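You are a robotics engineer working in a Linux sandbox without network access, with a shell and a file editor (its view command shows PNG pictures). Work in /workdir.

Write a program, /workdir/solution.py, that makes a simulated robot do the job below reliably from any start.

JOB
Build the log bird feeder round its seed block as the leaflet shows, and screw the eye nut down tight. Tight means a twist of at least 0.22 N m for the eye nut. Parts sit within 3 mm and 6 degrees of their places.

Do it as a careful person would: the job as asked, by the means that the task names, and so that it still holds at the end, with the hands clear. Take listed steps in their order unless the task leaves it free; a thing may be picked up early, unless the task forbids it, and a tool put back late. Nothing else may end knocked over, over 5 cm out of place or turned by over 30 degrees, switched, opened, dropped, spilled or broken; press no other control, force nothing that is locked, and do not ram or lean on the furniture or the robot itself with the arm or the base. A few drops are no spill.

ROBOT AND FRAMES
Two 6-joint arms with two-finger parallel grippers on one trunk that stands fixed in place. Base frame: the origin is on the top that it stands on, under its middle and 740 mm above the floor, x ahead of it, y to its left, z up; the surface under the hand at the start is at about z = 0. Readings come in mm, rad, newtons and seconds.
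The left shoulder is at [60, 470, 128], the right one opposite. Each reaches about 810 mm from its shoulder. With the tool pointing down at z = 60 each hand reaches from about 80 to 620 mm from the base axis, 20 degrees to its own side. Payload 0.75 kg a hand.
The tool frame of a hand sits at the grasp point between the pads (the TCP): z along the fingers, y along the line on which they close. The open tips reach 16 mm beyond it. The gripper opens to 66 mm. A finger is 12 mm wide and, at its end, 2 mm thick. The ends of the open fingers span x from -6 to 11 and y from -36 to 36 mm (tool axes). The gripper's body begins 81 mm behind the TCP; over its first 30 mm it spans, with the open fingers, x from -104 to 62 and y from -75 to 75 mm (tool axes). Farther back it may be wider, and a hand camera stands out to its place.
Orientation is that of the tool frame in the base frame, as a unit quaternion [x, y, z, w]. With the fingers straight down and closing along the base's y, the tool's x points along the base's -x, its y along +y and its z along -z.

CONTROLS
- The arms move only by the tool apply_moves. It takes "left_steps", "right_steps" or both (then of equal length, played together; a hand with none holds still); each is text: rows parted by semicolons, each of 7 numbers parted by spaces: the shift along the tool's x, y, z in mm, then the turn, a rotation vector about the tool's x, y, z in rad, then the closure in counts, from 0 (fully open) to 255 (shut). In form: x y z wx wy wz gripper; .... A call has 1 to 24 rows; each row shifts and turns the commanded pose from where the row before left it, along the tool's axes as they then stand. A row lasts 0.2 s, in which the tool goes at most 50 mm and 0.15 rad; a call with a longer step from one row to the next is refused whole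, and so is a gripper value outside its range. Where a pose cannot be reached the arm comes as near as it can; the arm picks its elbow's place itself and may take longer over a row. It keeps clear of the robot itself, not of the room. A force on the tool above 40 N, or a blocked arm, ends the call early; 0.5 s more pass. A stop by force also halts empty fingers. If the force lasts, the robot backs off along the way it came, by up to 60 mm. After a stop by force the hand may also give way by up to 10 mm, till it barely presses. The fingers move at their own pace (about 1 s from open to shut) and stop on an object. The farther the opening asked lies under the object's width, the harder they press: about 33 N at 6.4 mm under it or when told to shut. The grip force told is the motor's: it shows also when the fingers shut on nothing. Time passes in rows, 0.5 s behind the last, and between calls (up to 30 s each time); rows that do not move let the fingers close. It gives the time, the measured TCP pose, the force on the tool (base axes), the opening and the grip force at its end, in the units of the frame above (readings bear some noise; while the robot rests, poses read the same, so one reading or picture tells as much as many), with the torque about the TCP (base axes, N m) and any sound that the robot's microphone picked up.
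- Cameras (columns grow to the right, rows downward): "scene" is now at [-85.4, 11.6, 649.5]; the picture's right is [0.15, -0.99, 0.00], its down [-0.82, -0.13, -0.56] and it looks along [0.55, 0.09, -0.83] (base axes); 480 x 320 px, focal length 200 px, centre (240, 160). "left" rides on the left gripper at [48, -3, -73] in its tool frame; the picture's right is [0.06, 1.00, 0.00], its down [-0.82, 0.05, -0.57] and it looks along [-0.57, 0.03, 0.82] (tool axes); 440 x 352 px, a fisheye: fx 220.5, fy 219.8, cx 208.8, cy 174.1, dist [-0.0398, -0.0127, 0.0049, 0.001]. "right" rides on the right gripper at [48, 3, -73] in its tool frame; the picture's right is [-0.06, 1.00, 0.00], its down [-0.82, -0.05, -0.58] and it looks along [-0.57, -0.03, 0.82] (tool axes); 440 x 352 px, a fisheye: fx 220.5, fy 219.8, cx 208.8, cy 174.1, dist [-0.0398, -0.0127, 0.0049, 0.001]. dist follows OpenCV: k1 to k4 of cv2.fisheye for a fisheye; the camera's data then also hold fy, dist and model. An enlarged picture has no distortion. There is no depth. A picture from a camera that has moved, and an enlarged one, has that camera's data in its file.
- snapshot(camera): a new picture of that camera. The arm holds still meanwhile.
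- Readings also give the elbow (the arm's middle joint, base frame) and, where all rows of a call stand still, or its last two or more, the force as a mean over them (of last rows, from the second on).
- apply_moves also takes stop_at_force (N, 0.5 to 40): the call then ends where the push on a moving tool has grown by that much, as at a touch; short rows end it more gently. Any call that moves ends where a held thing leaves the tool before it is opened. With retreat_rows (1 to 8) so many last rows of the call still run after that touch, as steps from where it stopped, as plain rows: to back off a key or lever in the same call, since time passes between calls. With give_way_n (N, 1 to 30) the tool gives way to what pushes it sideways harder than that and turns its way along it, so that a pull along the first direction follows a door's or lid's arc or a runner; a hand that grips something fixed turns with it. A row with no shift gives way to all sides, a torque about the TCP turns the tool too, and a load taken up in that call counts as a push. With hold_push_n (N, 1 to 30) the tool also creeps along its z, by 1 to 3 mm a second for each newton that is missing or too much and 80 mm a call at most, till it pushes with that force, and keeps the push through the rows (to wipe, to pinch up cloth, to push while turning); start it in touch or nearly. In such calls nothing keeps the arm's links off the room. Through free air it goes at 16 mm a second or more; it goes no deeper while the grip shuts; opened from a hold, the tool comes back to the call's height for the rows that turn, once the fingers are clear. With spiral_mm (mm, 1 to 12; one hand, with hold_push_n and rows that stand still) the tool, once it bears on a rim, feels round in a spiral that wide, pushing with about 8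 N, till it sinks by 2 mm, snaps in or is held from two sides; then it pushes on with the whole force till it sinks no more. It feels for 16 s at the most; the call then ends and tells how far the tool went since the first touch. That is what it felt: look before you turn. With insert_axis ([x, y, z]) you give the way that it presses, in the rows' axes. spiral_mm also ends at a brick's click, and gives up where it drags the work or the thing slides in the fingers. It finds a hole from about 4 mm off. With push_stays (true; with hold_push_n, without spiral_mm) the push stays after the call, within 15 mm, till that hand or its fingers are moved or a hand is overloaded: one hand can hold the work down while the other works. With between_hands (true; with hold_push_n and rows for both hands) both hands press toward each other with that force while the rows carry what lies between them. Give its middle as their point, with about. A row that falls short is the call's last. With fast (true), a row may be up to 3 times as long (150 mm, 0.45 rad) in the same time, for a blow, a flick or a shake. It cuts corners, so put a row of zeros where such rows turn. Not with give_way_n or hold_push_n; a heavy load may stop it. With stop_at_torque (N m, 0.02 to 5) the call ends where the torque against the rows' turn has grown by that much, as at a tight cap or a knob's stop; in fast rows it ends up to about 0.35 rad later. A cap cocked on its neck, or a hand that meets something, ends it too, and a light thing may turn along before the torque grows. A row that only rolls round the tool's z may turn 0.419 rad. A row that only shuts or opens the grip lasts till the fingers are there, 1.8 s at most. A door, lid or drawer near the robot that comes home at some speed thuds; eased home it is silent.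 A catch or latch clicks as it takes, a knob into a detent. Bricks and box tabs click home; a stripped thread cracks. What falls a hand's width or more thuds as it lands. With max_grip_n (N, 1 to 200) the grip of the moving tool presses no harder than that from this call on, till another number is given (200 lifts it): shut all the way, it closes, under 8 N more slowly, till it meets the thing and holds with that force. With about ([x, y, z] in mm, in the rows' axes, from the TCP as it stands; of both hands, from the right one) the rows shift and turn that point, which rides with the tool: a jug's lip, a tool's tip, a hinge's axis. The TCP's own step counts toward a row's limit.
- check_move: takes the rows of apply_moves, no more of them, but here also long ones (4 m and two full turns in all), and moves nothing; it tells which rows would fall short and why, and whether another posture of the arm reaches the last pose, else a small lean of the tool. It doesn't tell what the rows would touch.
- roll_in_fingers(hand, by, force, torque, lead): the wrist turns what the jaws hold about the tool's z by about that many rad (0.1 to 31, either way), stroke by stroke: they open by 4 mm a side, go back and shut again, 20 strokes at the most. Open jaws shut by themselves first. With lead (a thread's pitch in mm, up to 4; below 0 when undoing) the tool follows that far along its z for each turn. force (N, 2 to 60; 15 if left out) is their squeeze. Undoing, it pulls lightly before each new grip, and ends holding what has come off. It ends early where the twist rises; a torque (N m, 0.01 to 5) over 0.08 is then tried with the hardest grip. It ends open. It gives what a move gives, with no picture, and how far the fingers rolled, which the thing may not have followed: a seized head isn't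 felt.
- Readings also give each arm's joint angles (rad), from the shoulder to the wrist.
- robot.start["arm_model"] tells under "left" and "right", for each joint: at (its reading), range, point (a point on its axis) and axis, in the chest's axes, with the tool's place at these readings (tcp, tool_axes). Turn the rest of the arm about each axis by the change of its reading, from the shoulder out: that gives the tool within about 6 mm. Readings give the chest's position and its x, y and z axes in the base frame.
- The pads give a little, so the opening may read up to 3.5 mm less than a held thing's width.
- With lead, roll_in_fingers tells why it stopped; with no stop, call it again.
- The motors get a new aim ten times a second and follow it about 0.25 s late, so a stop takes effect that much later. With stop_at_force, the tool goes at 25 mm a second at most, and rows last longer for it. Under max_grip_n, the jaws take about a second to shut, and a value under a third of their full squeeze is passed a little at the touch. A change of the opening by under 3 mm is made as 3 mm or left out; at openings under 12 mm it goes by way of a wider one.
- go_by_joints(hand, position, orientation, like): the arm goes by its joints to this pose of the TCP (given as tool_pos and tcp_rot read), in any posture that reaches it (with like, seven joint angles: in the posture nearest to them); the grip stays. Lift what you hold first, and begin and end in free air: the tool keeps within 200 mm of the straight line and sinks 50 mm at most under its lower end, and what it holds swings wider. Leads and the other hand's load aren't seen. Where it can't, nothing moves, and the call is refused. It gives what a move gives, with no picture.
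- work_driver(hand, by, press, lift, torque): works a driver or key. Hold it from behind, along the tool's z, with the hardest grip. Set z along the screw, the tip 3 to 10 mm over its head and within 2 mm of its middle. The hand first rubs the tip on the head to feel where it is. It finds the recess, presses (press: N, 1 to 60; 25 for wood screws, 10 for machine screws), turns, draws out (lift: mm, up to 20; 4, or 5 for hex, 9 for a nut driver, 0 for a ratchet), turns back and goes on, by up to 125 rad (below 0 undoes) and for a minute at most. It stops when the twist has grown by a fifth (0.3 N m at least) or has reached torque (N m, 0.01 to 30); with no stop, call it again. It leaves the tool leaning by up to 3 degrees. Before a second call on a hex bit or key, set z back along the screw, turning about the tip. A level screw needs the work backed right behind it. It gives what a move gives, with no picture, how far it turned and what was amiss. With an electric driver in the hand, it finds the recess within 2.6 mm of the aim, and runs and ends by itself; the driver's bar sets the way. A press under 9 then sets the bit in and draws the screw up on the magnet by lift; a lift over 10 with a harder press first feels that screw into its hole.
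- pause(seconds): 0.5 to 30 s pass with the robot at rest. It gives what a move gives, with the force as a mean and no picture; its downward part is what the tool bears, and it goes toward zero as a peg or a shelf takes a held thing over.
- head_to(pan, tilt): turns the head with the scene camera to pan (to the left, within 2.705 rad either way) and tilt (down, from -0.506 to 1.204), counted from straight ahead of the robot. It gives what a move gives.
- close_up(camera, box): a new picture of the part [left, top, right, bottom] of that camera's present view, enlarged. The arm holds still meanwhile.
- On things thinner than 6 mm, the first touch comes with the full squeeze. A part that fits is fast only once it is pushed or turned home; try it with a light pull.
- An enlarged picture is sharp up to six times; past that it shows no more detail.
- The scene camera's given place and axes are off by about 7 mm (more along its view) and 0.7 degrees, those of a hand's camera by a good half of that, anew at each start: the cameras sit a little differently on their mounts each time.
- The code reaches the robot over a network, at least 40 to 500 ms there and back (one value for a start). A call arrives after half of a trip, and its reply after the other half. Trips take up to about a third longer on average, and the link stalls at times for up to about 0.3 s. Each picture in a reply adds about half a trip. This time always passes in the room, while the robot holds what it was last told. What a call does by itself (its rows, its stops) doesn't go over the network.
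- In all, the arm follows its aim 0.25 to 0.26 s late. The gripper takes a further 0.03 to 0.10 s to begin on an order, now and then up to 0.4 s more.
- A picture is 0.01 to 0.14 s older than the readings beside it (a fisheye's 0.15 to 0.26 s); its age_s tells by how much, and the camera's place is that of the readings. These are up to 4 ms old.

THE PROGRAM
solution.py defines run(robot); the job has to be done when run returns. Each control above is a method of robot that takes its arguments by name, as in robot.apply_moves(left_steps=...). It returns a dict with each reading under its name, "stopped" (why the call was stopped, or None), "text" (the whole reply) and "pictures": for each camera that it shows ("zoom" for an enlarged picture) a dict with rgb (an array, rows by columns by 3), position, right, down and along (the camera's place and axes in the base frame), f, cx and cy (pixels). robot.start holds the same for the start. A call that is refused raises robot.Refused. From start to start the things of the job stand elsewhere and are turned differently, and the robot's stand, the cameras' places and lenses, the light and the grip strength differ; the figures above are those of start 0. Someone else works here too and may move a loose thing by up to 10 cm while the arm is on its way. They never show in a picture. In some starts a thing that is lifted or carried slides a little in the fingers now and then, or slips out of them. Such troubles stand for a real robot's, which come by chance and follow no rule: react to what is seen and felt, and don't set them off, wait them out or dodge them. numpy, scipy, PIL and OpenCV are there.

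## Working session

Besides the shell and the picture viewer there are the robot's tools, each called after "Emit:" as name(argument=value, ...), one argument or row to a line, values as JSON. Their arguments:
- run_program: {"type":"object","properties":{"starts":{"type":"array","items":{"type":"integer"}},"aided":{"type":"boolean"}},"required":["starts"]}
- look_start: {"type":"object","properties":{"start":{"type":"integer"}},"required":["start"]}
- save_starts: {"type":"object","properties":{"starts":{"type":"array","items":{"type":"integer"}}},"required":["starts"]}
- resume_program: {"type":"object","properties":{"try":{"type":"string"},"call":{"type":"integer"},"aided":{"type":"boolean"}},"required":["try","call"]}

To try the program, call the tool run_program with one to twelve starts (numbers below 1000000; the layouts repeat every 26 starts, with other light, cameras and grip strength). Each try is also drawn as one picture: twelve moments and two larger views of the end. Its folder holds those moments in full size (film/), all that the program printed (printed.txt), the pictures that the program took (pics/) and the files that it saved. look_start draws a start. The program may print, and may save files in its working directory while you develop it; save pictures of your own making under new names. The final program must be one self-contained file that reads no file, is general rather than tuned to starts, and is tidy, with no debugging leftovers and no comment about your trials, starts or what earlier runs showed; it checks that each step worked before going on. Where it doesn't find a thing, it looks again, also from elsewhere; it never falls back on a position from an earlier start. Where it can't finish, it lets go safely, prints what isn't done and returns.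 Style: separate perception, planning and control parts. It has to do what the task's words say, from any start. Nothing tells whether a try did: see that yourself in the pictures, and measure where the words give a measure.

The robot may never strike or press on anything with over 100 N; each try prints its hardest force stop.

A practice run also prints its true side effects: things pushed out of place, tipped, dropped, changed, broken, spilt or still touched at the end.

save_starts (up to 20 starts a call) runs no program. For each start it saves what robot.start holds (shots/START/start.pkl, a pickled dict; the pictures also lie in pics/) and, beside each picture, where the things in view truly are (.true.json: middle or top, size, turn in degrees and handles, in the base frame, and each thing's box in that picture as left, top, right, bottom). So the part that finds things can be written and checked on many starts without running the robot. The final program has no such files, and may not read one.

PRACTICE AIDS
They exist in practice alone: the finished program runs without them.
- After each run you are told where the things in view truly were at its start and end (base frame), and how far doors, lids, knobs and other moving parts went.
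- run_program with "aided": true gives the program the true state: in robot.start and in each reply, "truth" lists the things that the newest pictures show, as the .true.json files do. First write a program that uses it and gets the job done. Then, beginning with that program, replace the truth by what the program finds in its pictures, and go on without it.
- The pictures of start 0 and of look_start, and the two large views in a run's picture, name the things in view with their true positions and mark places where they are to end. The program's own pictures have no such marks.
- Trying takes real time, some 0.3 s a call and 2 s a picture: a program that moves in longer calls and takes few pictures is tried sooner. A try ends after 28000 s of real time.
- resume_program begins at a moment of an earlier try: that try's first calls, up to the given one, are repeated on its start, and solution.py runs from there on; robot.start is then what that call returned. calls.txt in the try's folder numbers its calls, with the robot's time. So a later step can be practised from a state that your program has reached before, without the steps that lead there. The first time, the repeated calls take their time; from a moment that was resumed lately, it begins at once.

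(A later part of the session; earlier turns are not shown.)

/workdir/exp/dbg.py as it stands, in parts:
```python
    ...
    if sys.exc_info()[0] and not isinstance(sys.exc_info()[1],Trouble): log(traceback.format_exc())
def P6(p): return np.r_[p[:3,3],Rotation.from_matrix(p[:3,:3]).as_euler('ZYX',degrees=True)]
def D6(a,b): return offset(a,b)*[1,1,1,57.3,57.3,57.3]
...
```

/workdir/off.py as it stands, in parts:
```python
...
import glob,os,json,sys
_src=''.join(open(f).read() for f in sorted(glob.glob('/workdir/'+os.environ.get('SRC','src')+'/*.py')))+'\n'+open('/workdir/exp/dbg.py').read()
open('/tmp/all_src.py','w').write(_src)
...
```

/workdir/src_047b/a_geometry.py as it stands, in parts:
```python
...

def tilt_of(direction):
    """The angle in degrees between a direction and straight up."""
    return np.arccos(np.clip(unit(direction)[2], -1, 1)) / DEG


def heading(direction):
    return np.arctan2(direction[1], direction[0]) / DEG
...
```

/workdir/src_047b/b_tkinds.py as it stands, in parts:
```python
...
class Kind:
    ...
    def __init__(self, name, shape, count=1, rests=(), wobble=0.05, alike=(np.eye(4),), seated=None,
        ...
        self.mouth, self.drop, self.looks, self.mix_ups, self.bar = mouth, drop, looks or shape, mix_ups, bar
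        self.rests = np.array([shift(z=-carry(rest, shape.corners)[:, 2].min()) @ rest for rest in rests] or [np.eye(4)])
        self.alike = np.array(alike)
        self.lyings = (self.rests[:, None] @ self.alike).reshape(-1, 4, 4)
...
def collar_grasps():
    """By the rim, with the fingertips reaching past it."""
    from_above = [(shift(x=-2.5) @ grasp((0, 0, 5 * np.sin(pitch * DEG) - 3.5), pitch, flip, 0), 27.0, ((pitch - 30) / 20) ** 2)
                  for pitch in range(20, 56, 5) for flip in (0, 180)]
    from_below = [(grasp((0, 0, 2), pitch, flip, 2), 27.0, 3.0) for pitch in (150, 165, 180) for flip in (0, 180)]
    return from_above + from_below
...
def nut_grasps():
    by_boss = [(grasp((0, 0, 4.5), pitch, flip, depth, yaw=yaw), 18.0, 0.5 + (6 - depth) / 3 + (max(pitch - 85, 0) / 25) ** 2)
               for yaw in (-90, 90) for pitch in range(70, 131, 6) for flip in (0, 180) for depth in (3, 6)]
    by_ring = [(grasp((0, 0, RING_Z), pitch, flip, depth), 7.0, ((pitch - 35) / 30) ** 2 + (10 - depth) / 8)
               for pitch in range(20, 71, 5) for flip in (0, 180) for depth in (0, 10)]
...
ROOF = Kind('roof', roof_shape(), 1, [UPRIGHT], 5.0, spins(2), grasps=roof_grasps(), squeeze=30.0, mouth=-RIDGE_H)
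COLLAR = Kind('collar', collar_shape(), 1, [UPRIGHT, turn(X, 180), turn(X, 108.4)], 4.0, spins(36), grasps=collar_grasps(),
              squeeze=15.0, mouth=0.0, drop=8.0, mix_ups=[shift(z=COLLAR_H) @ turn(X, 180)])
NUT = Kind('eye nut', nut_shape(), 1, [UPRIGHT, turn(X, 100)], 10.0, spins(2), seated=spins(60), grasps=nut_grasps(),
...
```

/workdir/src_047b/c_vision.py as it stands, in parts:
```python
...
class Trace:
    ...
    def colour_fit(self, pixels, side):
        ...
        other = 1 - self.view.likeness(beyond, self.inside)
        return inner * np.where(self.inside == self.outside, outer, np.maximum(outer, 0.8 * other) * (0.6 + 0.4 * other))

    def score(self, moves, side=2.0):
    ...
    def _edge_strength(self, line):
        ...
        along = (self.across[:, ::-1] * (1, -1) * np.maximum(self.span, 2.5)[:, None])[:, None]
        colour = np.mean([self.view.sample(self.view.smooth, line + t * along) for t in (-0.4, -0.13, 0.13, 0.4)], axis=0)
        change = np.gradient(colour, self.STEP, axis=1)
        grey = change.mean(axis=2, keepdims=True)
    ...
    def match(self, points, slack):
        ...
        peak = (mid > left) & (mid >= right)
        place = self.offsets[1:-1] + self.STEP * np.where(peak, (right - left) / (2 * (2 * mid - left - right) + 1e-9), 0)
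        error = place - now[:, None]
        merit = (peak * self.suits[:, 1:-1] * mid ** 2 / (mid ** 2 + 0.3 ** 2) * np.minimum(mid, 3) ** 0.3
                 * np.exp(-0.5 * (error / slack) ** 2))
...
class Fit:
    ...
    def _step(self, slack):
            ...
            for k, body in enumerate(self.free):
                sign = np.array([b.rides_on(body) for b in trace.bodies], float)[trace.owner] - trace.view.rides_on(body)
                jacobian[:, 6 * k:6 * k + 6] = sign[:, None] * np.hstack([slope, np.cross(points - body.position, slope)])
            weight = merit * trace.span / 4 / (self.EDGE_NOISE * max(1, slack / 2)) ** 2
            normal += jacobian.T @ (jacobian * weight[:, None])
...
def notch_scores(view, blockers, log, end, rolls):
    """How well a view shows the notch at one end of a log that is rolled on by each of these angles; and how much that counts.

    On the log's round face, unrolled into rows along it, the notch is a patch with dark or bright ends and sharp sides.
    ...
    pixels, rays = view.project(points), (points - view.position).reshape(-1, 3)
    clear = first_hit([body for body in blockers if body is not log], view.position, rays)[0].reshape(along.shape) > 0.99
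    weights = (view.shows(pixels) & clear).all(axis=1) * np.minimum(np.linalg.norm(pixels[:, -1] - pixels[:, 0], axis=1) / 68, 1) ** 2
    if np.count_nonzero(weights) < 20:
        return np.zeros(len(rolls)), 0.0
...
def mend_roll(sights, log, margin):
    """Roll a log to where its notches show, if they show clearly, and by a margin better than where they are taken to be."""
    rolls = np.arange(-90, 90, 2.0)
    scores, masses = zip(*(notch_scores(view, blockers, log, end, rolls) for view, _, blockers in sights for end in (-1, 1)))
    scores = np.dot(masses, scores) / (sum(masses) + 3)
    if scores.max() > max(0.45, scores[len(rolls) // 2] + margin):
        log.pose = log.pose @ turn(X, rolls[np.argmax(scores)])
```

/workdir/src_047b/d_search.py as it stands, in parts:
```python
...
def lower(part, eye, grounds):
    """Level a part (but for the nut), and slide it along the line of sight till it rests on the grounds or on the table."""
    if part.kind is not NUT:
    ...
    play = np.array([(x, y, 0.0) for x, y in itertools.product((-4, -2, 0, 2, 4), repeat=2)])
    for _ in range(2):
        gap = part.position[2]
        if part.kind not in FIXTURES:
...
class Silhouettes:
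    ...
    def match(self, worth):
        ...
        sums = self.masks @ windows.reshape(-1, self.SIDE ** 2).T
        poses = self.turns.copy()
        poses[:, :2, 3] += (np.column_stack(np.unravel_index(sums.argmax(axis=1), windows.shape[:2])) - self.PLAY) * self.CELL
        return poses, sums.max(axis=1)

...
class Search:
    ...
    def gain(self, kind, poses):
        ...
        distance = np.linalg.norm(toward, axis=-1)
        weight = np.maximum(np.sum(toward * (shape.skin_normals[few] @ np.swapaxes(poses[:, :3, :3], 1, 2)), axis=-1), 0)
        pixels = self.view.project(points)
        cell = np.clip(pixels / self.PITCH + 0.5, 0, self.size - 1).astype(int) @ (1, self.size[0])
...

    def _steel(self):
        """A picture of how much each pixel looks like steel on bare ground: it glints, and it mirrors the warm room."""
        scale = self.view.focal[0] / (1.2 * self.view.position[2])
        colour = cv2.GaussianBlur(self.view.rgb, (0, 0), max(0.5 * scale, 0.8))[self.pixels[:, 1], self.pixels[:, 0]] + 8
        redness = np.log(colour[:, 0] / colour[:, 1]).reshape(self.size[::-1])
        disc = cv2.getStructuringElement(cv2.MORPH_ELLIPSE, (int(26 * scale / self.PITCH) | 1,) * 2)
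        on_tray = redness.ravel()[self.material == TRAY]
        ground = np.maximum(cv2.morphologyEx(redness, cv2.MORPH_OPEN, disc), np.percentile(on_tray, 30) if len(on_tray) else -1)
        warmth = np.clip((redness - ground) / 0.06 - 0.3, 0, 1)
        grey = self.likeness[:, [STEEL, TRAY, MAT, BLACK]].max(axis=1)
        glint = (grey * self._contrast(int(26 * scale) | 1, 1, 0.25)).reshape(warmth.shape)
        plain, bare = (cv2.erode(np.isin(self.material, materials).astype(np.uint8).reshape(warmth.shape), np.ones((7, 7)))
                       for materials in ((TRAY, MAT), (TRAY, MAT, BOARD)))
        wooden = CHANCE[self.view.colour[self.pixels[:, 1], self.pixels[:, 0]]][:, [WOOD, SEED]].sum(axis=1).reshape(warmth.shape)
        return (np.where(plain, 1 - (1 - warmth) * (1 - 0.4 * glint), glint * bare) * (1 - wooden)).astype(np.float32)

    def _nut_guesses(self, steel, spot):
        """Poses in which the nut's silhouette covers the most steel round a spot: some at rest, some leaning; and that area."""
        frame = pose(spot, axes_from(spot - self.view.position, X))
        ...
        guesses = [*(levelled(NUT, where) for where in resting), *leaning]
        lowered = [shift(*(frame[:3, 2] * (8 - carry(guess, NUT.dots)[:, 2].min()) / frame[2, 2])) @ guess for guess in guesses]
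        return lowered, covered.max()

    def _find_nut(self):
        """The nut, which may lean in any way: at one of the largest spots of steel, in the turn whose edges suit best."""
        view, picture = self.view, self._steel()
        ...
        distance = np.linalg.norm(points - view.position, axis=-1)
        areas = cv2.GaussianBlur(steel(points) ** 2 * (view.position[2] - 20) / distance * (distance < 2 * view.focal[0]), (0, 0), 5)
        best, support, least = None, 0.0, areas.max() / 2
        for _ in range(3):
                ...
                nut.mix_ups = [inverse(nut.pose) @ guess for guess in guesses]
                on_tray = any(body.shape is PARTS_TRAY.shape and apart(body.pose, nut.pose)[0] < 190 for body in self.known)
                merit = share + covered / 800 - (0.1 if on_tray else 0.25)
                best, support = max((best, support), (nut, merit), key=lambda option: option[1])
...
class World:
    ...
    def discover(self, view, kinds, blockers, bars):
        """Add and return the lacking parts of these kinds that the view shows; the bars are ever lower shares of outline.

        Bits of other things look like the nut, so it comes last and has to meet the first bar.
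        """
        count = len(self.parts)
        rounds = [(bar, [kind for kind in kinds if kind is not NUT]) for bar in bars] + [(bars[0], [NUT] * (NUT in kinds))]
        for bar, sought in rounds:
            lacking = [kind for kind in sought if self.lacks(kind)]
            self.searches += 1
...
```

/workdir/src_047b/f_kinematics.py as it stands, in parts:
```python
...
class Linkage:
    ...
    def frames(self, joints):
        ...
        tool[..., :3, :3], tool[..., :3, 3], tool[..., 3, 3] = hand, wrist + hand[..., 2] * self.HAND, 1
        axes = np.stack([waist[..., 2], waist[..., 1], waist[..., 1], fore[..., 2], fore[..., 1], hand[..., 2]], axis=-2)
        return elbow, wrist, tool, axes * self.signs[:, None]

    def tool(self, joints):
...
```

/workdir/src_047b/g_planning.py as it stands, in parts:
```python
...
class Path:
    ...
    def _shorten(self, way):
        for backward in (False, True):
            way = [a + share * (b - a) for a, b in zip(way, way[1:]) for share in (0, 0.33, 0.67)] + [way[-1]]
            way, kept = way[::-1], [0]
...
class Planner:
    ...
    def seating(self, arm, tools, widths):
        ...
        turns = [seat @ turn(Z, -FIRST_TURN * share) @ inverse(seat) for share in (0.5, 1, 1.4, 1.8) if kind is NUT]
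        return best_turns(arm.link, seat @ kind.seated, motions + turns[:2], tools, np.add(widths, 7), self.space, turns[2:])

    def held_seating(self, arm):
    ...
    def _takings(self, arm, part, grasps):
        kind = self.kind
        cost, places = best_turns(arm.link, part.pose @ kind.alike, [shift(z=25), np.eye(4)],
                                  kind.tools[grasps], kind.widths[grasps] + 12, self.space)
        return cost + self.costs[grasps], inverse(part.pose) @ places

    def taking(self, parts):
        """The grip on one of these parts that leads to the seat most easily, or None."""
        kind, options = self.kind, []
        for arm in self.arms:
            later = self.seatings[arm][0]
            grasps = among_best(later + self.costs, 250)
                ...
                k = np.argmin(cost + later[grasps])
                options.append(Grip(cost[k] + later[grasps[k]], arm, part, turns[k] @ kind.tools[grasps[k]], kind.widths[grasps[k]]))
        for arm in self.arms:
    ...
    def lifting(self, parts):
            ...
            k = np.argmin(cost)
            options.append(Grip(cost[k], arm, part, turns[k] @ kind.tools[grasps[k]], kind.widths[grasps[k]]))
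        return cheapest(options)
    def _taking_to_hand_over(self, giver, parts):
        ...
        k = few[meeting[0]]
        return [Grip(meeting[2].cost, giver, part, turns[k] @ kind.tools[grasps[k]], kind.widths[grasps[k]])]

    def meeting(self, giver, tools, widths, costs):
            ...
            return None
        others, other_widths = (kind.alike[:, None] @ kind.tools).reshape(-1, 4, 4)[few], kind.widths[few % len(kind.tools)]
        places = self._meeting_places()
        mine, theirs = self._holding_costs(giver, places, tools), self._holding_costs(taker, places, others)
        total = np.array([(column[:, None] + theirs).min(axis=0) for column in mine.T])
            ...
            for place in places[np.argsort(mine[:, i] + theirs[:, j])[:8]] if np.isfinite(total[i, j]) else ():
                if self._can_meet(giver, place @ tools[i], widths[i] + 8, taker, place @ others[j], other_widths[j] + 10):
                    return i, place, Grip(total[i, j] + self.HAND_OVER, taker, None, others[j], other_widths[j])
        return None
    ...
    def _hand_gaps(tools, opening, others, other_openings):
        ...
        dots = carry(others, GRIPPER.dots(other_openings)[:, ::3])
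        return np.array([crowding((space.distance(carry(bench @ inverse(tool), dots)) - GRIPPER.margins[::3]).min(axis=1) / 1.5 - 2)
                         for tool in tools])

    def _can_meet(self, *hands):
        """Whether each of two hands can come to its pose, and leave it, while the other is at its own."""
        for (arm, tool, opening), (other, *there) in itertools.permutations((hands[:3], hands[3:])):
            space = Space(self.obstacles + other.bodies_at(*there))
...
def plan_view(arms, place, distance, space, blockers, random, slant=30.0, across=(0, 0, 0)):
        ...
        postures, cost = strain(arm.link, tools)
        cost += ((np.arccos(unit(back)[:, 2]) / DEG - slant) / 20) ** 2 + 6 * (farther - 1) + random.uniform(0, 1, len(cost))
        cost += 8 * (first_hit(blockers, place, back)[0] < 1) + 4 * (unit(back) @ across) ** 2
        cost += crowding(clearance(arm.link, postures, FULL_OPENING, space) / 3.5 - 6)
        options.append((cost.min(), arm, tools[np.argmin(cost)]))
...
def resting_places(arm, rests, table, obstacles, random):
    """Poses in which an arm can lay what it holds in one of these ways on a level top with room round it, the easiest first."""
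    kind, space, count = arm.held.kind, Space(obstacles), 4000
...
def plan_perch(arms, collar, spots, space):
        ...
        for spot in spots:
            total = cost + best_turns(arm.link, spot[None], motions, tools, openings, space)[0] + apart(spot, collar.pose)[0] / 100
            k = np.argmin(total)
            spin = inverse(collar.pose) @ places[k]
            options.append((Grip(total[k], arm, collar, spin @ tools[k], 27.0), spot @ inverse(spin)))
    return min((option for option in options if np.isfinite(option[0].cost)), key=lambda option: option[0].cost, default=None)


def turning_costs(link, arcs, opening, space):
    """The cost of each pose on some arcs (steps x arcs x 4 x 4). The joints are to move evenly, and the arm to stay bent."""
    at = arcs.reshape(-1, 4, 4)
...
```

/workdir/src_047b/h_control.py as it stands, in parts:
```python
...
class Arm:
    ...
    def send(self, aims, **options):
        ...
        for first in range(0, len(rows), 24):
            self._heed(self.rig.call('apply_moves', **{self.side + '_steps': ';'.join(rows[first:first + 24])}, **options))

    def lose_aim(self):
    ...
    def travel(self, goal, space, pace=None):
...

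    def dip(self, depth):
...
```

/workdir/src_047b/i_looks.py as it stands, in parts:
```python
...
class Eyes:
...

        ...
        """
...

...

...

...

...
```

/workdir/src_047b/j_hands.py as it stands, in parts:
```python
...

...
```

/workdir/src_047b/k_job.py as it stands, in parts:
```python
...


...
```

```bash
cd /workdir && cat > /tmp/tidy1.py <<'E'
exec(open('/tmp/ed.py').read())
cut('a_geometry.py','def tilt_of(direction):','/ DEG\n\n\n','')
s=open('/workdir/src/a_geometry.py').read()
i=s.index('/ DEG\n\n\n',s.index('def heading')) if False else None
E
python3 - <<'E'
exec(open('/tmp/ed.py').read())
sub('a_geometry.py','''def tilt_of(direction):
    """The angle in degrees between a direction and straight up."""
    return np.arccos(np.clip(unit(direction)[2], -1, 1)) / DEG


''','')
s=open('/workdir/exp/dbg.py').read()
if 'def tilt_of' not in s:
    s=s.replace("def P6(p)","def tilt_of(d): return np.arccos(np.clip(unit(d)[2],-1,1))/DEG\ndef P6(p)",1);open('/workdir/exp/dbg.py','w').write(s)
f='b_tkinds.py'
sub(f,"""        self.rests = np.array([shift(z=-carry(rest, shape.corners)[:, 2].min()) @ rest for rest in rests] or [np.eye(4)])
""","""        grounded = [shift(z=-carry(rest, shape.corners)[:, 2].min()) @ rest for rest in rests]
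        self.rests = np.array(grounded or [np.eye(4)])
""")
sub(f,"""    from_above = [(shift(x=-2.5) @ grasp((0, 0, 5 * np.sin(pitch * DEG) - 3.5), pitch, flip, 0), 27.0, ((pitch - 30) / 20) ** 2)
""","""    from_above = [(shift(x=-2.5) @ grasp((0, 0, 5 * np.sin(pitch * DEG) - 3.5), pitch, flip, 0), 27.0,
                   ((pitch - 30) / 20) ** 2)
""")
sub(f,"""    by_boss = [(grasp((0, 0, 4.5), pitch, flip, depth, yaw=yaw), 18.0, 0.5 + (6 - depth) / 3 + (max(pitch - 85, 0) / 25) ** 2)
""","""    by_boss = [(grasp((0, 0, 4.5), pitch, flip, depth, yaw=yaw), 18.0,
                0.5 + (6 - depth) / 3 + (max(pitch - 85, 0) / 25) ** 2)
""")
sub(f,"""4.0, spins(36), grasps=collar_grasps(),
              squeeze=15.0,""","""4.0, spins(36),
              grasps=collar_grasps(), squeeze=15.0,""")
f='c_vision.py'
sub(f,"""        return inner * np.where(self.inside == self.outside, outer, np.maximum(outer, 0.8 * other) * (0.6 + 0.4 * other))
""","""        changed = np.maximum(outer, 0.8 * other) * (0.6 + 0.4 * other)
        return inner * np.where(self.inside == self.outside, outer, changed)
""")
sub(f,"""        colour = np.mean([self.view.sample(self.view.smooth, line + t * along) for t in (-0.4, -0.13, 0.13, 0.4)], axis=0)
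""","""        lines = [self.view.sample(self.view.smooth, line + share * along) for share in (-0.4, -0.13, 0.13, 0.4)]
        colour = np.mean(lines, axis=0)
""")
sub(f,"""        place = self.offsets[1:-1] + self.STEP * np.where(peak, (right - left) / (2 * (2 * mid - left - right) + 1e-9), 0)
        error = place - now[:, None]
""","""        summit = np.where(peak, (right - left) / (2 * (2 * mid - left - right) + 1e-9), 0)
        error = self.offsets[1:-1] + self.STEP * summit - now[:, None]
""")
sub(f,"""                sign = np.array([b.rides_on(body) for b in trace.bodies], float)[trace.owner] - trace.view.rides_on(body)
                jacobian[:, 6 * k:6 * k + 6] = sign[:, None] * np.hstack([slope, np.cross(points - body.position, slope)])
""","""                sign = np.array([each.rides_on(body) - trace.view.rides_on(body) for each in trace.bodies])[trace.owner]
                moment = np.cross(points - body.position, slope)
                jacobian[:, 6 * k:6 * k + 6] = sign[:, None] * np.hstack([slope, moment])
""")
sub(f,'''"""How well a view shows the notch at one end of a log that is rolled on by each of these angles; and how much that counts.
''','''"""How well a view shows the notch at one end of a log, rolled on by each of these angles; and how much that counts.
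''')
sub(f,"""    clear = first_hit([body for body in blockers if body is not log], view.position, rays)[0].reshape(along.shape) > 0.99
    weights = (view.shows(pixels) & clear).all(axis=1) * np.minimum(np.linalg.norm(pixels[:, -1] - pixels[:, 0], axis=1) / 68, 1) ** 2
""","""    reach = first_hit([body for body in blockers if body is not log], view.position, rays)[0].reshape(along.shape)
    lengths = np.linalg.norm(pixels[:, -1] - pixels[:, 0], axis=1)
    weights = (view.shows(pixels) & (reach > 0.99)).all(axis=1) * np.minimum(lengths / 68, 1) ** 2
""")
sub(f,'''"""Roll a log to where its notches show, if they show clearly, and by a margin better than where they are taken to be."""''',
      '''"""Roll a log to where its notches show, if they show clearly and by a margin better than at its present roll."""''')
sub(f,"""    scores, masses = zip(*(notch_scores(view, blockers, log, end, rolls) for view, _, blockers in sights for end in (-1, 1)))
""","""    scores, masses = zip(*(notch_scores(view, blockers, log, end, rolls)
                           for view, _, blockers in sights for end in (-1, 1)))
""")
f='d_search.py'
sub(f,'''"""Level a part (but for the nut), and slide it along the line of sight till it rests on the grounds or on the table."""''',
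      '''"""Level a part (but for the nut), and slide it along the line of sight till it rests on the grounds or table."""''')
sub(f,"""        poses = self.turns.copy()
        poses[:, :2, 3] += (np.column_stack(np.unravel_index(sums.argmax(axis=1), windows.shape[:2])) - self.PLAY) * self.CELL
""","""        poses, best = self.turns.copy(), np.column_stack(np.unravel_index(sums.argmax(axis=1), windows.shape[:2]))
        poses[:, :2, 3] += (best - self.PLAY) * self.CELL
""")
sub(f,"""        weight = np.maximum(np.sum(toward * (shape.skin_normals[few] @ np.swapaxes(poses[:, :3, :3], 1, 2)), axis=-1), 0)
""","""        normals = shape.skin_normals[few] @ np.swapaxes(poses[:, :3, :3], 1, 2)
        weight = np.maximum(np.sum(toward * normals, axis=-1), 0)
""")
cut(f,"    def _steel(self):","    def _nut_guesses",'''    def _steel(self):
        """A picture of how much each pixel looks like steel on bare ground: it glints, and it mirrors the warm room."""
        scale, size = self.view.focal[0] / (1.2 * self.view.position[2]), self.size[::-1]
        at = self.pixels[:, 1], self.pixels[:, 0]
        colour = cv2.GaussianBlur(self.view.rgb, (0, 0), max(0.5 * scale, 0.8))[at] + 8
        redness = np.log(colour[:, 0] / colour[:, 1]).reshape(size)
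        disc = cv2.getStructuringElement(cv2.MORPH_ELLIPSE, (int(26 * scale / self.PITCH) | 1,) * 2)
        on_tray = redness.ravel()[self.material == TRAY]
        least = np.percentile(on_tray, 30) if len(on_tray) else -1
        warmth = np.clip((redness - np.maximum(cv2.morphologyEx(redness, cv2.MORPH_OPEN, disc), least)) / 0.06 - 0.3, 0, 1)
        grey = self.likeness[:, [STEEL, TRAY, MAT, BLACK]].max(axis=1)
        glint = (grey * self._contrast(int(26 * scale) | 1, 1, 0.25)).reshape(size)
        plain, bare = (cv2.erode(np.isin(self.material, materials).astype(np.uint8).reshape(size), np.ones((7, 7)))
                       for materials in ((TRAY, MAT), (TRAY, MAT, BOARD)))
        wooden = CHANCE[self.view.colour[at]][:, [WOOD, SEED]].sum(axis=1).reshape(size)
        return (np.where(plain, 1 - (1 - warmth) * (1 - 0.4 * glint), glint * bare) * (1 - wooden)).astype(np.float32)

''')
sub(f,"""        warmth = np.clip((redness - np.maximum(cv2.morphologyEx(redness, cv2.MORPH_OPEN, disc), least)) / 0.06 - 0.3, 0, 1)
""","""        ground = np.maximum(cv2.morphologyEx(redness, cv2.MORPH_OPEN, disc), least)
        warmth = np.clip((redness - ground) / 0.06 - 0.3, 0, 1)
""")
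sub(f,'''"""Poses in which the nut's silhouette covers the most steel round a spot: some at rest, some leaning; and that area."""''',
      '''"""Poses, resting or leaning, in which the nut's silhouette covers most steel round a spot; and that area."""''')
sub(f,"""        lowered = [shift(*(frame[:3, 2] * (8 - carry(guess, NUT.dots)[:, 2].min()) / frame[2, 2])) @ guess for guess in guesses]
        return lowered, covered.max()
""","""        rises = [8 - carry(guess, NUT.dots)[:, 2].min() for guess in guesses]
        return [shift(*(frame[:3, 2] * rise / frame[2, 2])) @ guess for guess, rise in zip(guesses, rises)], covered.max()
""")
sub(f,"""        return [shift(*(frame[:3, 2] * rise / frame[2, 2])) @ guess for guess, rise in zip(guesses, rises)], covered.max()
""","""        sight = frame[:3, 2] / frame[2, 2]
        return [shift(*(sight * rise)) @ guess for guess, rise in zip(guesses, rises)], covered.max()
""")
sub(f,'''"""The nut, which may lean in any way: at one of the largest spots of steel, in the turn whose edges suit best."""''',
      '''"""The nut, which may lean any way: at one of the largest spots of steel, in the turn whose edges suit best."""''')
sub(f,"""        areas = cv2.GaussianBlur(steel(points) ** 2 * (view.position[2] - 20) / distance * (distance < 2 * view.focal[0]), (0, 0), 5)
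""","""        areas = steel(points) ** 2 * (view.position[2] - 20) / distance * (distance < 2 * view.focal[0])
        areas = cv2.GaussianBlur(areas, (0, 0), 5)
        trays = [body for body in self.known if body.shape is PARTS_TRAY.shape]
""")
sub(f,"""                on_tray = any(body.shape is PARTS_TRAY.shape and apart(body.pose, nut.pose)[0] < 190 for body in self.known)
""","""                on_tray = any(apart(tray.pose, nut.pose)[0] < 190 for tray in trays)
""")
sub(f,'''"""Add and return the lacking parts of these kinds that the view shows; the bars are ever lower shares of outline.

        Bits of other things look like the nut, so it comes last and has to meet the first bar.
''','''"""Add and return the lacking parts of these kinds that the view shows.

        The bars are ever lower shares of outline that have to show. Bits of other things look
        like the nut, so it comes last and has to meet the first bar.
''')
sub(f,"""        rounds = [(bar, [kind for kind in kinds if kind is not NUT]) for bar in bars] + [(bars[0], [NUT] * (NUT in kinds))]
        for bar, sought in rounds:
""","""        rounds = [(bar, [kind for kind in kinds if kind is not NUT]) for bar in bars]
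        for bar, sought in [*rounds, (bars[0], [NUT] * (NUT in kinds))]:
""")
sub('f_kinematics.py',"""        axes = np.stack([waist[..., 2], waist[..., 1], waist[..., 1], fore[..., 2], fore[..., 1], hand[..., 2]], axis=-2)
        return elbow, wrist, tool, axes * self.signs[:, None]
""","""        axes = [waist[..., 2], waist[..., 1], waist[..., 1], fore[..., 2], fore[..., 1], hand[..., 2]]
        return elbow, wrist, tool, np.stack(axes, axis=-2) * self.signs[:, None]
""")
f='g_planning.py'
sub(f,"""        for backward in (False, True):
            way = [a""","""        for _ in range(2):
            way = [a""")
sub(f,"""        return best_turns(arm.link, seat @ kind.seated, motions + turns[:2], tools, np.add(widths, 7), self.space, turns[2:])
""","""        places, openings = seat @ kind.seated, np.add(widths, 7)
        return best_turns(arm.link, places, motions + turns[:2], tools, openings, self.space, turns[2:])
""")
sub(f,"""    def taking(self, parts):
        \"\"\"The grip on one of these parts that leads to the seat most easily, or None.\"\"\"
        kind, options = self.kind, []
""","""    def _grip(self, cost, arm, part, turned, index):
        return Grip(cost, arm, part, turned @ self.kind.tools[index], self.kind.widths[index])

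    def taking(self, parts):
        \"\"\"The grip on one of these parts that leads to the seat most easily, or None.\"\"\"
        options = []
""")
sub(f,"options.append(Grip(cost[k] + later[grasps[k]], arm, part, turns[k] @ kind.tools[grasps[k]], kind.widths[grasps[k]]))",
      "options.append(self._grip(cost[k] + later[grasps[k]], arm, part, turns[k], grasps[k]))")
sub(f,"""        kind, options = self.kind, []
        grasps = among_best(self.costs, 600)
""","""        options, grasps = [], among_best(self.costs, 600)
""")
sub(f,"options.append(Grip(cost[k], arm, part, turns[k] @ kind.tools[grasps[k]], kind.widths[grasps[k]]))",
      "options.append(self._grip(cost[k], arm, part, turns[k], grasps[k]))")
sub(f,"""        kind = self.kind
        grasps = among_best(self.costs, 300)
        part, cost, turns = min(((part, *self._takings(giver, part, grasps)) for part in parts), key=lambda row: row[1].min())
        few = among_best(cost, 100)
        meeting = self.meeting(giver, kind.tools[grasps[few]], kind.widths[grasps[few]], cost[few]) if len(few) else None
        if meeting is None:
""","""        kind, grasps = self.kind, among_best(self.costs, 300)
        takings = [(part, *self._takings(giver, part, grasps)) for part in parts]
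        part, cost, turns = min(takings, key=lambda taking: taking[1].min())
        few = among_best(cost, 100)
        meeting = len(few) and self.meeting(giver, kind.tools[grasps[few]], kind.widths[grasps[few]], cost[few])
        if not meeting:
""")
sub(f,"return [Grip(meeting[2].cost, giver, part, turns[k] @ kind.tools[grasps[k]], kind.widths[grasps[k]])]",
      "return [self._grip(meeting[2].cost, giver, part, turns[k], grasps[k])]")
sub(f,"""        others, other_widths = (kind.alike[:, None] @ kind.tools).reshape(-1, 4, 4)[few], kind.widths[few % len(kind.tools)]
        places = self._meeting_places()
""","""        others = (kind.alike[:, None] @ kind.tools).reshape(-1, 4, 4)[few]
        other_widths, places = kind.widths[few % len(kind.tools)], self._meeting_places()
""")
sub(f,"""                if self._can_meet(giver, place @ tools[i], widths[i] + 8, taker, place @ others[j], other_widths[j] + 10):
""","""                if self._can_meet((giver, place @ tools[i], widths[i] + 8),
                                  (taker, place @ others[j], other_widths[j] + 10)):
""")
sub(f,"itertools.permutations((hands[:3], hands[3:]))","itertools.permutations(hands)")
sub(f,"""        return np.array([crowding((space.distance(carry(bench @ inverse(tool), dots)) - GRIPPER.margins[::3]).min(axis=1) / 1.5 - 2)
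                         for tool in tools])
""","""        gaps = (space.distance(carry(bench @ inverse(tool), dots)) - GRIPPER.margins[::3] for tool in tools)
        return np.array([crowding(gap.min(axis=1) / 1.5 - 2) for gap in gaps])
""")
sub(f,"""        cost += ((np.arccos(unit(back)[:, 2]) / DEG - slant) / 20) ** 2 + 6 * (farther - 1) + random.uniform(0, 1, len(cost))
""","""        cost += ((np.arccos(unit(back)[:, 2]) / DEG - slant) / 20) ** 2
        cost += 6 * (farther - 1) + random.uniform(0, 1, len(cost))
""")
sub(f,'''"""Poses in which an arm can lay what it holds in one of these ways on a level top with room round it, the easiest first."""''',
      '''"""Poses in which an arm can lay what it holds, in one of these ways, on a roomy level top; the easiest first."""''')
sub(f,"""            total = cost + best_turns(arm.link, spot[None], motions, tools, openings, space)[0] + apart(spot, collar.pose)[0] / 100
            k = np.argmin(total)
            spin = inverse(collar.pose) @ places[k]
            options.append((Grip(total[k], arm, collar, spin @ tools[k], 27.0), spot @ inverse(spin)))
    return min((option for option in options if np.isfinite(option[0].cost)), key=lambda option: option[0].cost, default=None)
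""","""            total = cost + best_turns(arm.link, spot[None], motions, tools, openings, space)[0]
            total += apart(spot, collar.pose)[0] / 100
            k = np.argmin(total)
            spin = inverse(collar.pose) @ places[k]
            if np.isfinite(total[k]):
                options.append((Grip(total[k], arm, collar, spin @ tools[k], 27.0), spot @ inverse(spin)))
    return min(options, key=lambda option: option[0].cost, default=None)
""")
sub(f,'''"""The cost of each pose on some arcs (steps x arcs x 4 x 4). The joints are to move evenly, and the arm to stay bent."""''',
      '''"""The cost of each pose on some arcs (steps x arcs x 4 x 4): the joints should move evenly, the arm stay bent."""''')
f='h_control.py'
sub(f,"""            self._heed(self.rig.call('apply_moves', **{self.side + '_steps': ';'.join(rows[first:first + 24])}, **options))
""","""            steps = {self.side + '_steps': ';'.join(rows[first:first + 24])}
            self._heed(self.rig.call('apply_moves', **steps, **options))
""")
sub(f,"""        self.follow(np.vstack([np.linspace(a, b, 20)[1:] for a, b in zip(corners, corners[1:])]), pace or (25.0 if self.held else 35.0))
""","""        postures = np.vstack([np.linspace(a, b, 20)[1:] for a, b in zip(corners, corners[1:])])
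        self.follow(postures, pace or (25.0 if self.held else 35.0))
""")
f='i_looks.py'
sub(f,"""        The first, rough fit is to pictures in which all that is dark has one shade, so that only the fingers' outline shows.
""","""        For the first, rough fit all that is dark gets one shade, so that only the fingers' outline shows.
""")
sub(f,"""            rough.append((View(dict(picture, rgb=np.where(dark, 45 / arm.camera.gains, picture['rgb'])), arm.camera), arm.tips, arm.roots))
""","""            outlined = dict(picture, rgb=np.where(dark, 45 / arm.camera.gains, picture['rgb']))
            rough.append((View(outlined, arm.camera), arm.tips, arm.roots))
""")
sub(f,"""            if sum(carry(inverse(tray.pose), gable.position)[1] for gable in world.of(GABLE) if gable.pose[2, 2] > 0.9) > 0:
""","""            standing = [gable for gable in world.of(GABLE) if gable.pose[2, 2] > 0.9]
            if sum(carry(inverse(tray.pose), gable.position)[1] for gable in standing) > 0:
""")
sub(f,"""            part.sure = part.pose[2, 2] > 0.9 and (part.kind is ROOF or abs(part.position[2] - RAIL_TOP - NOTCH_FLAT) < 1.2)
""","""            on_rails = abs(part.position[2] - RAIL_TOP - NOTCH_FLAT) < 1.2
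            part.sure = part.pose[2, 2] > 0.9 and (part.kind is ROOF or on_rails)
""")
sub(f,"""        false = [part for part in found if weighed(fit.support(part)) < part.kind.bar - 0.1 or not on_table(world.table, part)]
""","""        false = [part for part in found
                 if weighed(fit.support(part)) < part.kind.bar - 0.1 or not on_table(world.table, part)]
""")
sub(f,"""        fit = Fit([(view, [*parts, *feeder, *world.of(RACK, PARTS_TRAY)], self.blockers(view))], free).run((4.0, 2.0, 1.5))
        gone = [part for part in parts if fit.support(part)[0] < part.kind.bar and fit.support(part)[1] > 0.8 * part.kind.size]
""","""        traced = [*parts, *feeder, *world.of(RACK, PARTS_TRAY)]
        fit = Fit([(view, traced, self.blockers(view))], free).run((4.0, 2.0, 1.5))
        gone = [part for part in parts
                if fit.support(part)[0] < part.kind.bar and fit.support(part)[1] > 0.8 * part.kind.size]
""")
sub(f,"""            askew = max(np.linalg.norm(error[:2]) / 2.7, abs(error[2]) / (2.5 + kind.drop), np.linalg.norm(error[3:]) / (5 * DEG))
""","""            askew = max(np.linalg.norm(error[:2]) / 2.7, abs(error[2]) / (2.5 + kind.drop),
                        np.linalg.norm(error[3:]) / (5 * DEG))
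""")
sub(f,'''"""Fit the hand, what it holds, the feeder and the target to new pictures; tell what share of it, or of all, shows.

        close and head are balls (centre, radius) to enlarge in the hand's and the head's camera; helper
''','''"""Fit the hand, what it holds, the feeder and the target to new pictures.

        Returns the share of the target's outline that shows, or without a target that of all things.
        close and head are balls (centre, radius) to enlarge in the hand's and the head's camera; helper
''')
sub(f,"""        laid = [part for part in world.feeder() if part in seen and part is not target and part.kind in (SEED_BLOCK, LOG, GABLE)]
""","""        laid = [part for part in world.feeder()
                if part in seen and part is not target and part.kind in (SEED_BLOCK, LOG, GABLE)]
""")
sub(f,"""            slips = [shift(x, y) @ turn(Z, angle) for x, y, angle in itertools.product((0, -4, 4), (0, -4, 4), (0, -12, 12))]
            return best_fit(sights, part, frame @ slips @ inverse(frame) @ part.pose, self._belief(part), (12.0, 6.0, 3.0, 1.2))
""","""            slips = [shift(x, y) @ turn(Z, angle) for x in (0, -4, 4) for y in (0, -4, 4) for angle in (0, -12, 12)]
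            starts = frame @ slips @ inverse(frame) @ part.pose
            return best_fit(sights, part, starts, self._belief(part), (12.0, 6.0, 3.0, 1.2))
""")
f='j_hands.py'
sub(f,"""            if now > (6 if arm.held else 15) or then < min(now - 3, 0) or not np.isfinite(cost) or jumps([arm.joints, posture]):
                return
""","""            blocked = then < min(now - 3, 0) or not np.isfinite(cost) or jumps([arm.joints, posture])
            if blocked or now > (6 if arm.held else 15):
                return
""")
sub(f,"""        side = np.sign(arm.link.shoulder[1])
        for x, y, lean, toward in ((400, 300, -10, -30), (430, 260, 0, -55), (380, 330, -15, -10), (400, 300, -10, -30)):
""","""        side = np.sign(arm.link.shoulder[1])
        overviews = [(400, 300, -10, -30), (430, 260, 0, -55), (380, 330, -15, -10)]
        for x, y, lean, toward in overviews + overviews[:1]:
""")
sub(f,"""                stops = [station @ shift(z=-back), shift(z=back / 2) @ station @ shift(z=-back / 2), shift(z=back) @ station]
""","""                stops = [shift(z=up) @ station @ shift(z=up - back) for up in (0, back / 2, back)]
""")
sub(f,'''"""Bring the other hand's camera to where it sees the held part come down on its seat; return that arm or None."""''',
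      '''"""Bring the other hand's camera to where it sees the held part come onto its seat; return that arm or None."""''')
sub(f,"""        seated = [self.hover(arm, seat @ turn(Z, -angle), 0) for angle in np.linspace(0, FIRST_TURN, 3 if is_nut else 1)]
""","""        angles = np.linspace(0, FIRST_TURN, 3 if is_nut else 1)
        seated = [self.hover(arm, seat @ turn(Z, -angle), 0) for angle in angles]
""")
sub(f,"""        plan = plan_view([helper], place, distance, space, busy, self.random, 62.0, is_nut * unit(place - arm.camera.position))
""","""        across = is_nut * unit(place - arm.camera.position)
        plan = plan_view([helper], place, distance, space, busy, self.random, 62.0, across)
""")
sub(f,"""        arm.glide(stations[np.argmax(np.isfinite(stance_costs(arm.link, stations[None], arm.opening, self.space(arm))))])
""","""        costs = stance_costs(arm.link, stations[None], arm.opening, self.space(arm))
        arm.glide(stations[np.argmax(np.isfinite(costs))])
""")
f='k_job.py'
sub(f,"""        if not self.holder() and any(np.linalg.norm((arm.hand.position - world.floor.position)[:2]) < 150 for arm in self.rig.arms):
""","""        nearest = min(np.linalg.norm((arm.hand.position - world.floor.position)[:2]) for arm in self.rig.arms)
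        if nearest < 150 and not self.holder():
""")
sub(f,'''"""Look at a part of the feeder from a few sides. If it lies askew it is laid again; if it has gone it is sought."""''',
      '''"""Look at a part of the feeder from a few sides. If askew it is to be laid again; if gone, to be sought."""''')
sub(f,"""        findings = sorted((each for each in findings if each.share >= min(part.kind.bar + 0.08, 0.4)), key=lambda each: each.askew)
""","""        clear = (finding for finding in findings if finding.share >= min(part.kind.bar + 0.08, 0.4))
        findings = sorted(clear, key=lambda finding: finding.askew)
""")
sub(f,'''"""Seat the held part, handing it over first where that helps; if it cannot be seated as it is held, lay it down."""''',
      '''"""Seat the held part, handing it over first where that helps; lay it down if its grip does not allow that."""''')
sub(f,"""        if lacking:
            print('Not done. Still to be put in place: ' + ', '.join(lacking) + '; then the eye nut has to be tightened.')
        else:
            print('The feeder is built and the eye nut is tight.' if self.done() else 'Not done: the eye nut is not tight.')
""","""        if self.done():
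            print('The feeder is built and the eye nut is tight.')
        elif lacking:
            print(f'Not done. Still to be put in place: {", ".join(lacking)}; then the eye nut has to be tightened.')
        else:
            print('Not done: the eye nut is not tight.')
""")
E
awk 'length>120{print FILENAME":"FNR": "$0}' src/*.py | cut -c1-170; grep -n "rides_on" -A2 src/c_vision.py | head -12; grep -ln tilt_of *.py | head; python3 build.py && QUIET=1 python3 t44.py 045_start123
```

```text
74:    def rides_on(self, other):
75:        return self is other or (self.parent is not None and self.parent.rides_on(other))
76-
77-
--
324:                sign = np.array([each.rides_on(body) - trace.view.rides_on(body) for each in trace.bodies])[trace.owner]
325-                moment = np.cross(points - body.position, slope)
326-                jacobian[:, 6 * k:6 * k + 6] = sign[:, None] * np.hstack([slope, moment])
solution.py
t21.py
t23.py
t26.py
t66.py
t67.py
t68.py
t69.py
045_start123 20s [(array([ 64., 104.,  21.]), array([-0.9, -0.2, -0.3]))] []
```

```bash
cd /workdir && export OMP_NUM_THREADS=1 OPENBLAS_NUM_THREADS=1; (timeout 500 python3 mock.py 0 2 7 9 15 > /tmp/mA.txt 2>&1 & timeout 500 python3 mock.py 1 5 8 21 24 > /tmp/mB.txt 2>&1; wait); cat /tmp/mA.txt /tmp/mB.txt | sort -n; rm -rf src_047b; cp -r src src_048; python3 build.py exp/dbg.py; df -h /workdir | tail -1
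```

```text
0 Hlog*2 Hgab OK | cpu 30
1 Hlog Heye OK | cpu 27
2 Hlog*2 Heye OK | cpu 31
5 Hlog*2 Hgab OK | cpu 32
7 Hroo OK | cpu 27
8 Hlog*3 Heye OK | cpu 31
9 Hroo Heye OK | cpu 27
15 Hroo Heye OK | cpu 22
21 Hlog*2 Hgab OK | cpu 30
24 Hlog*2 Heye OK | cpu 28
/dev/vda        252G  8.7G   73G  11% /
```

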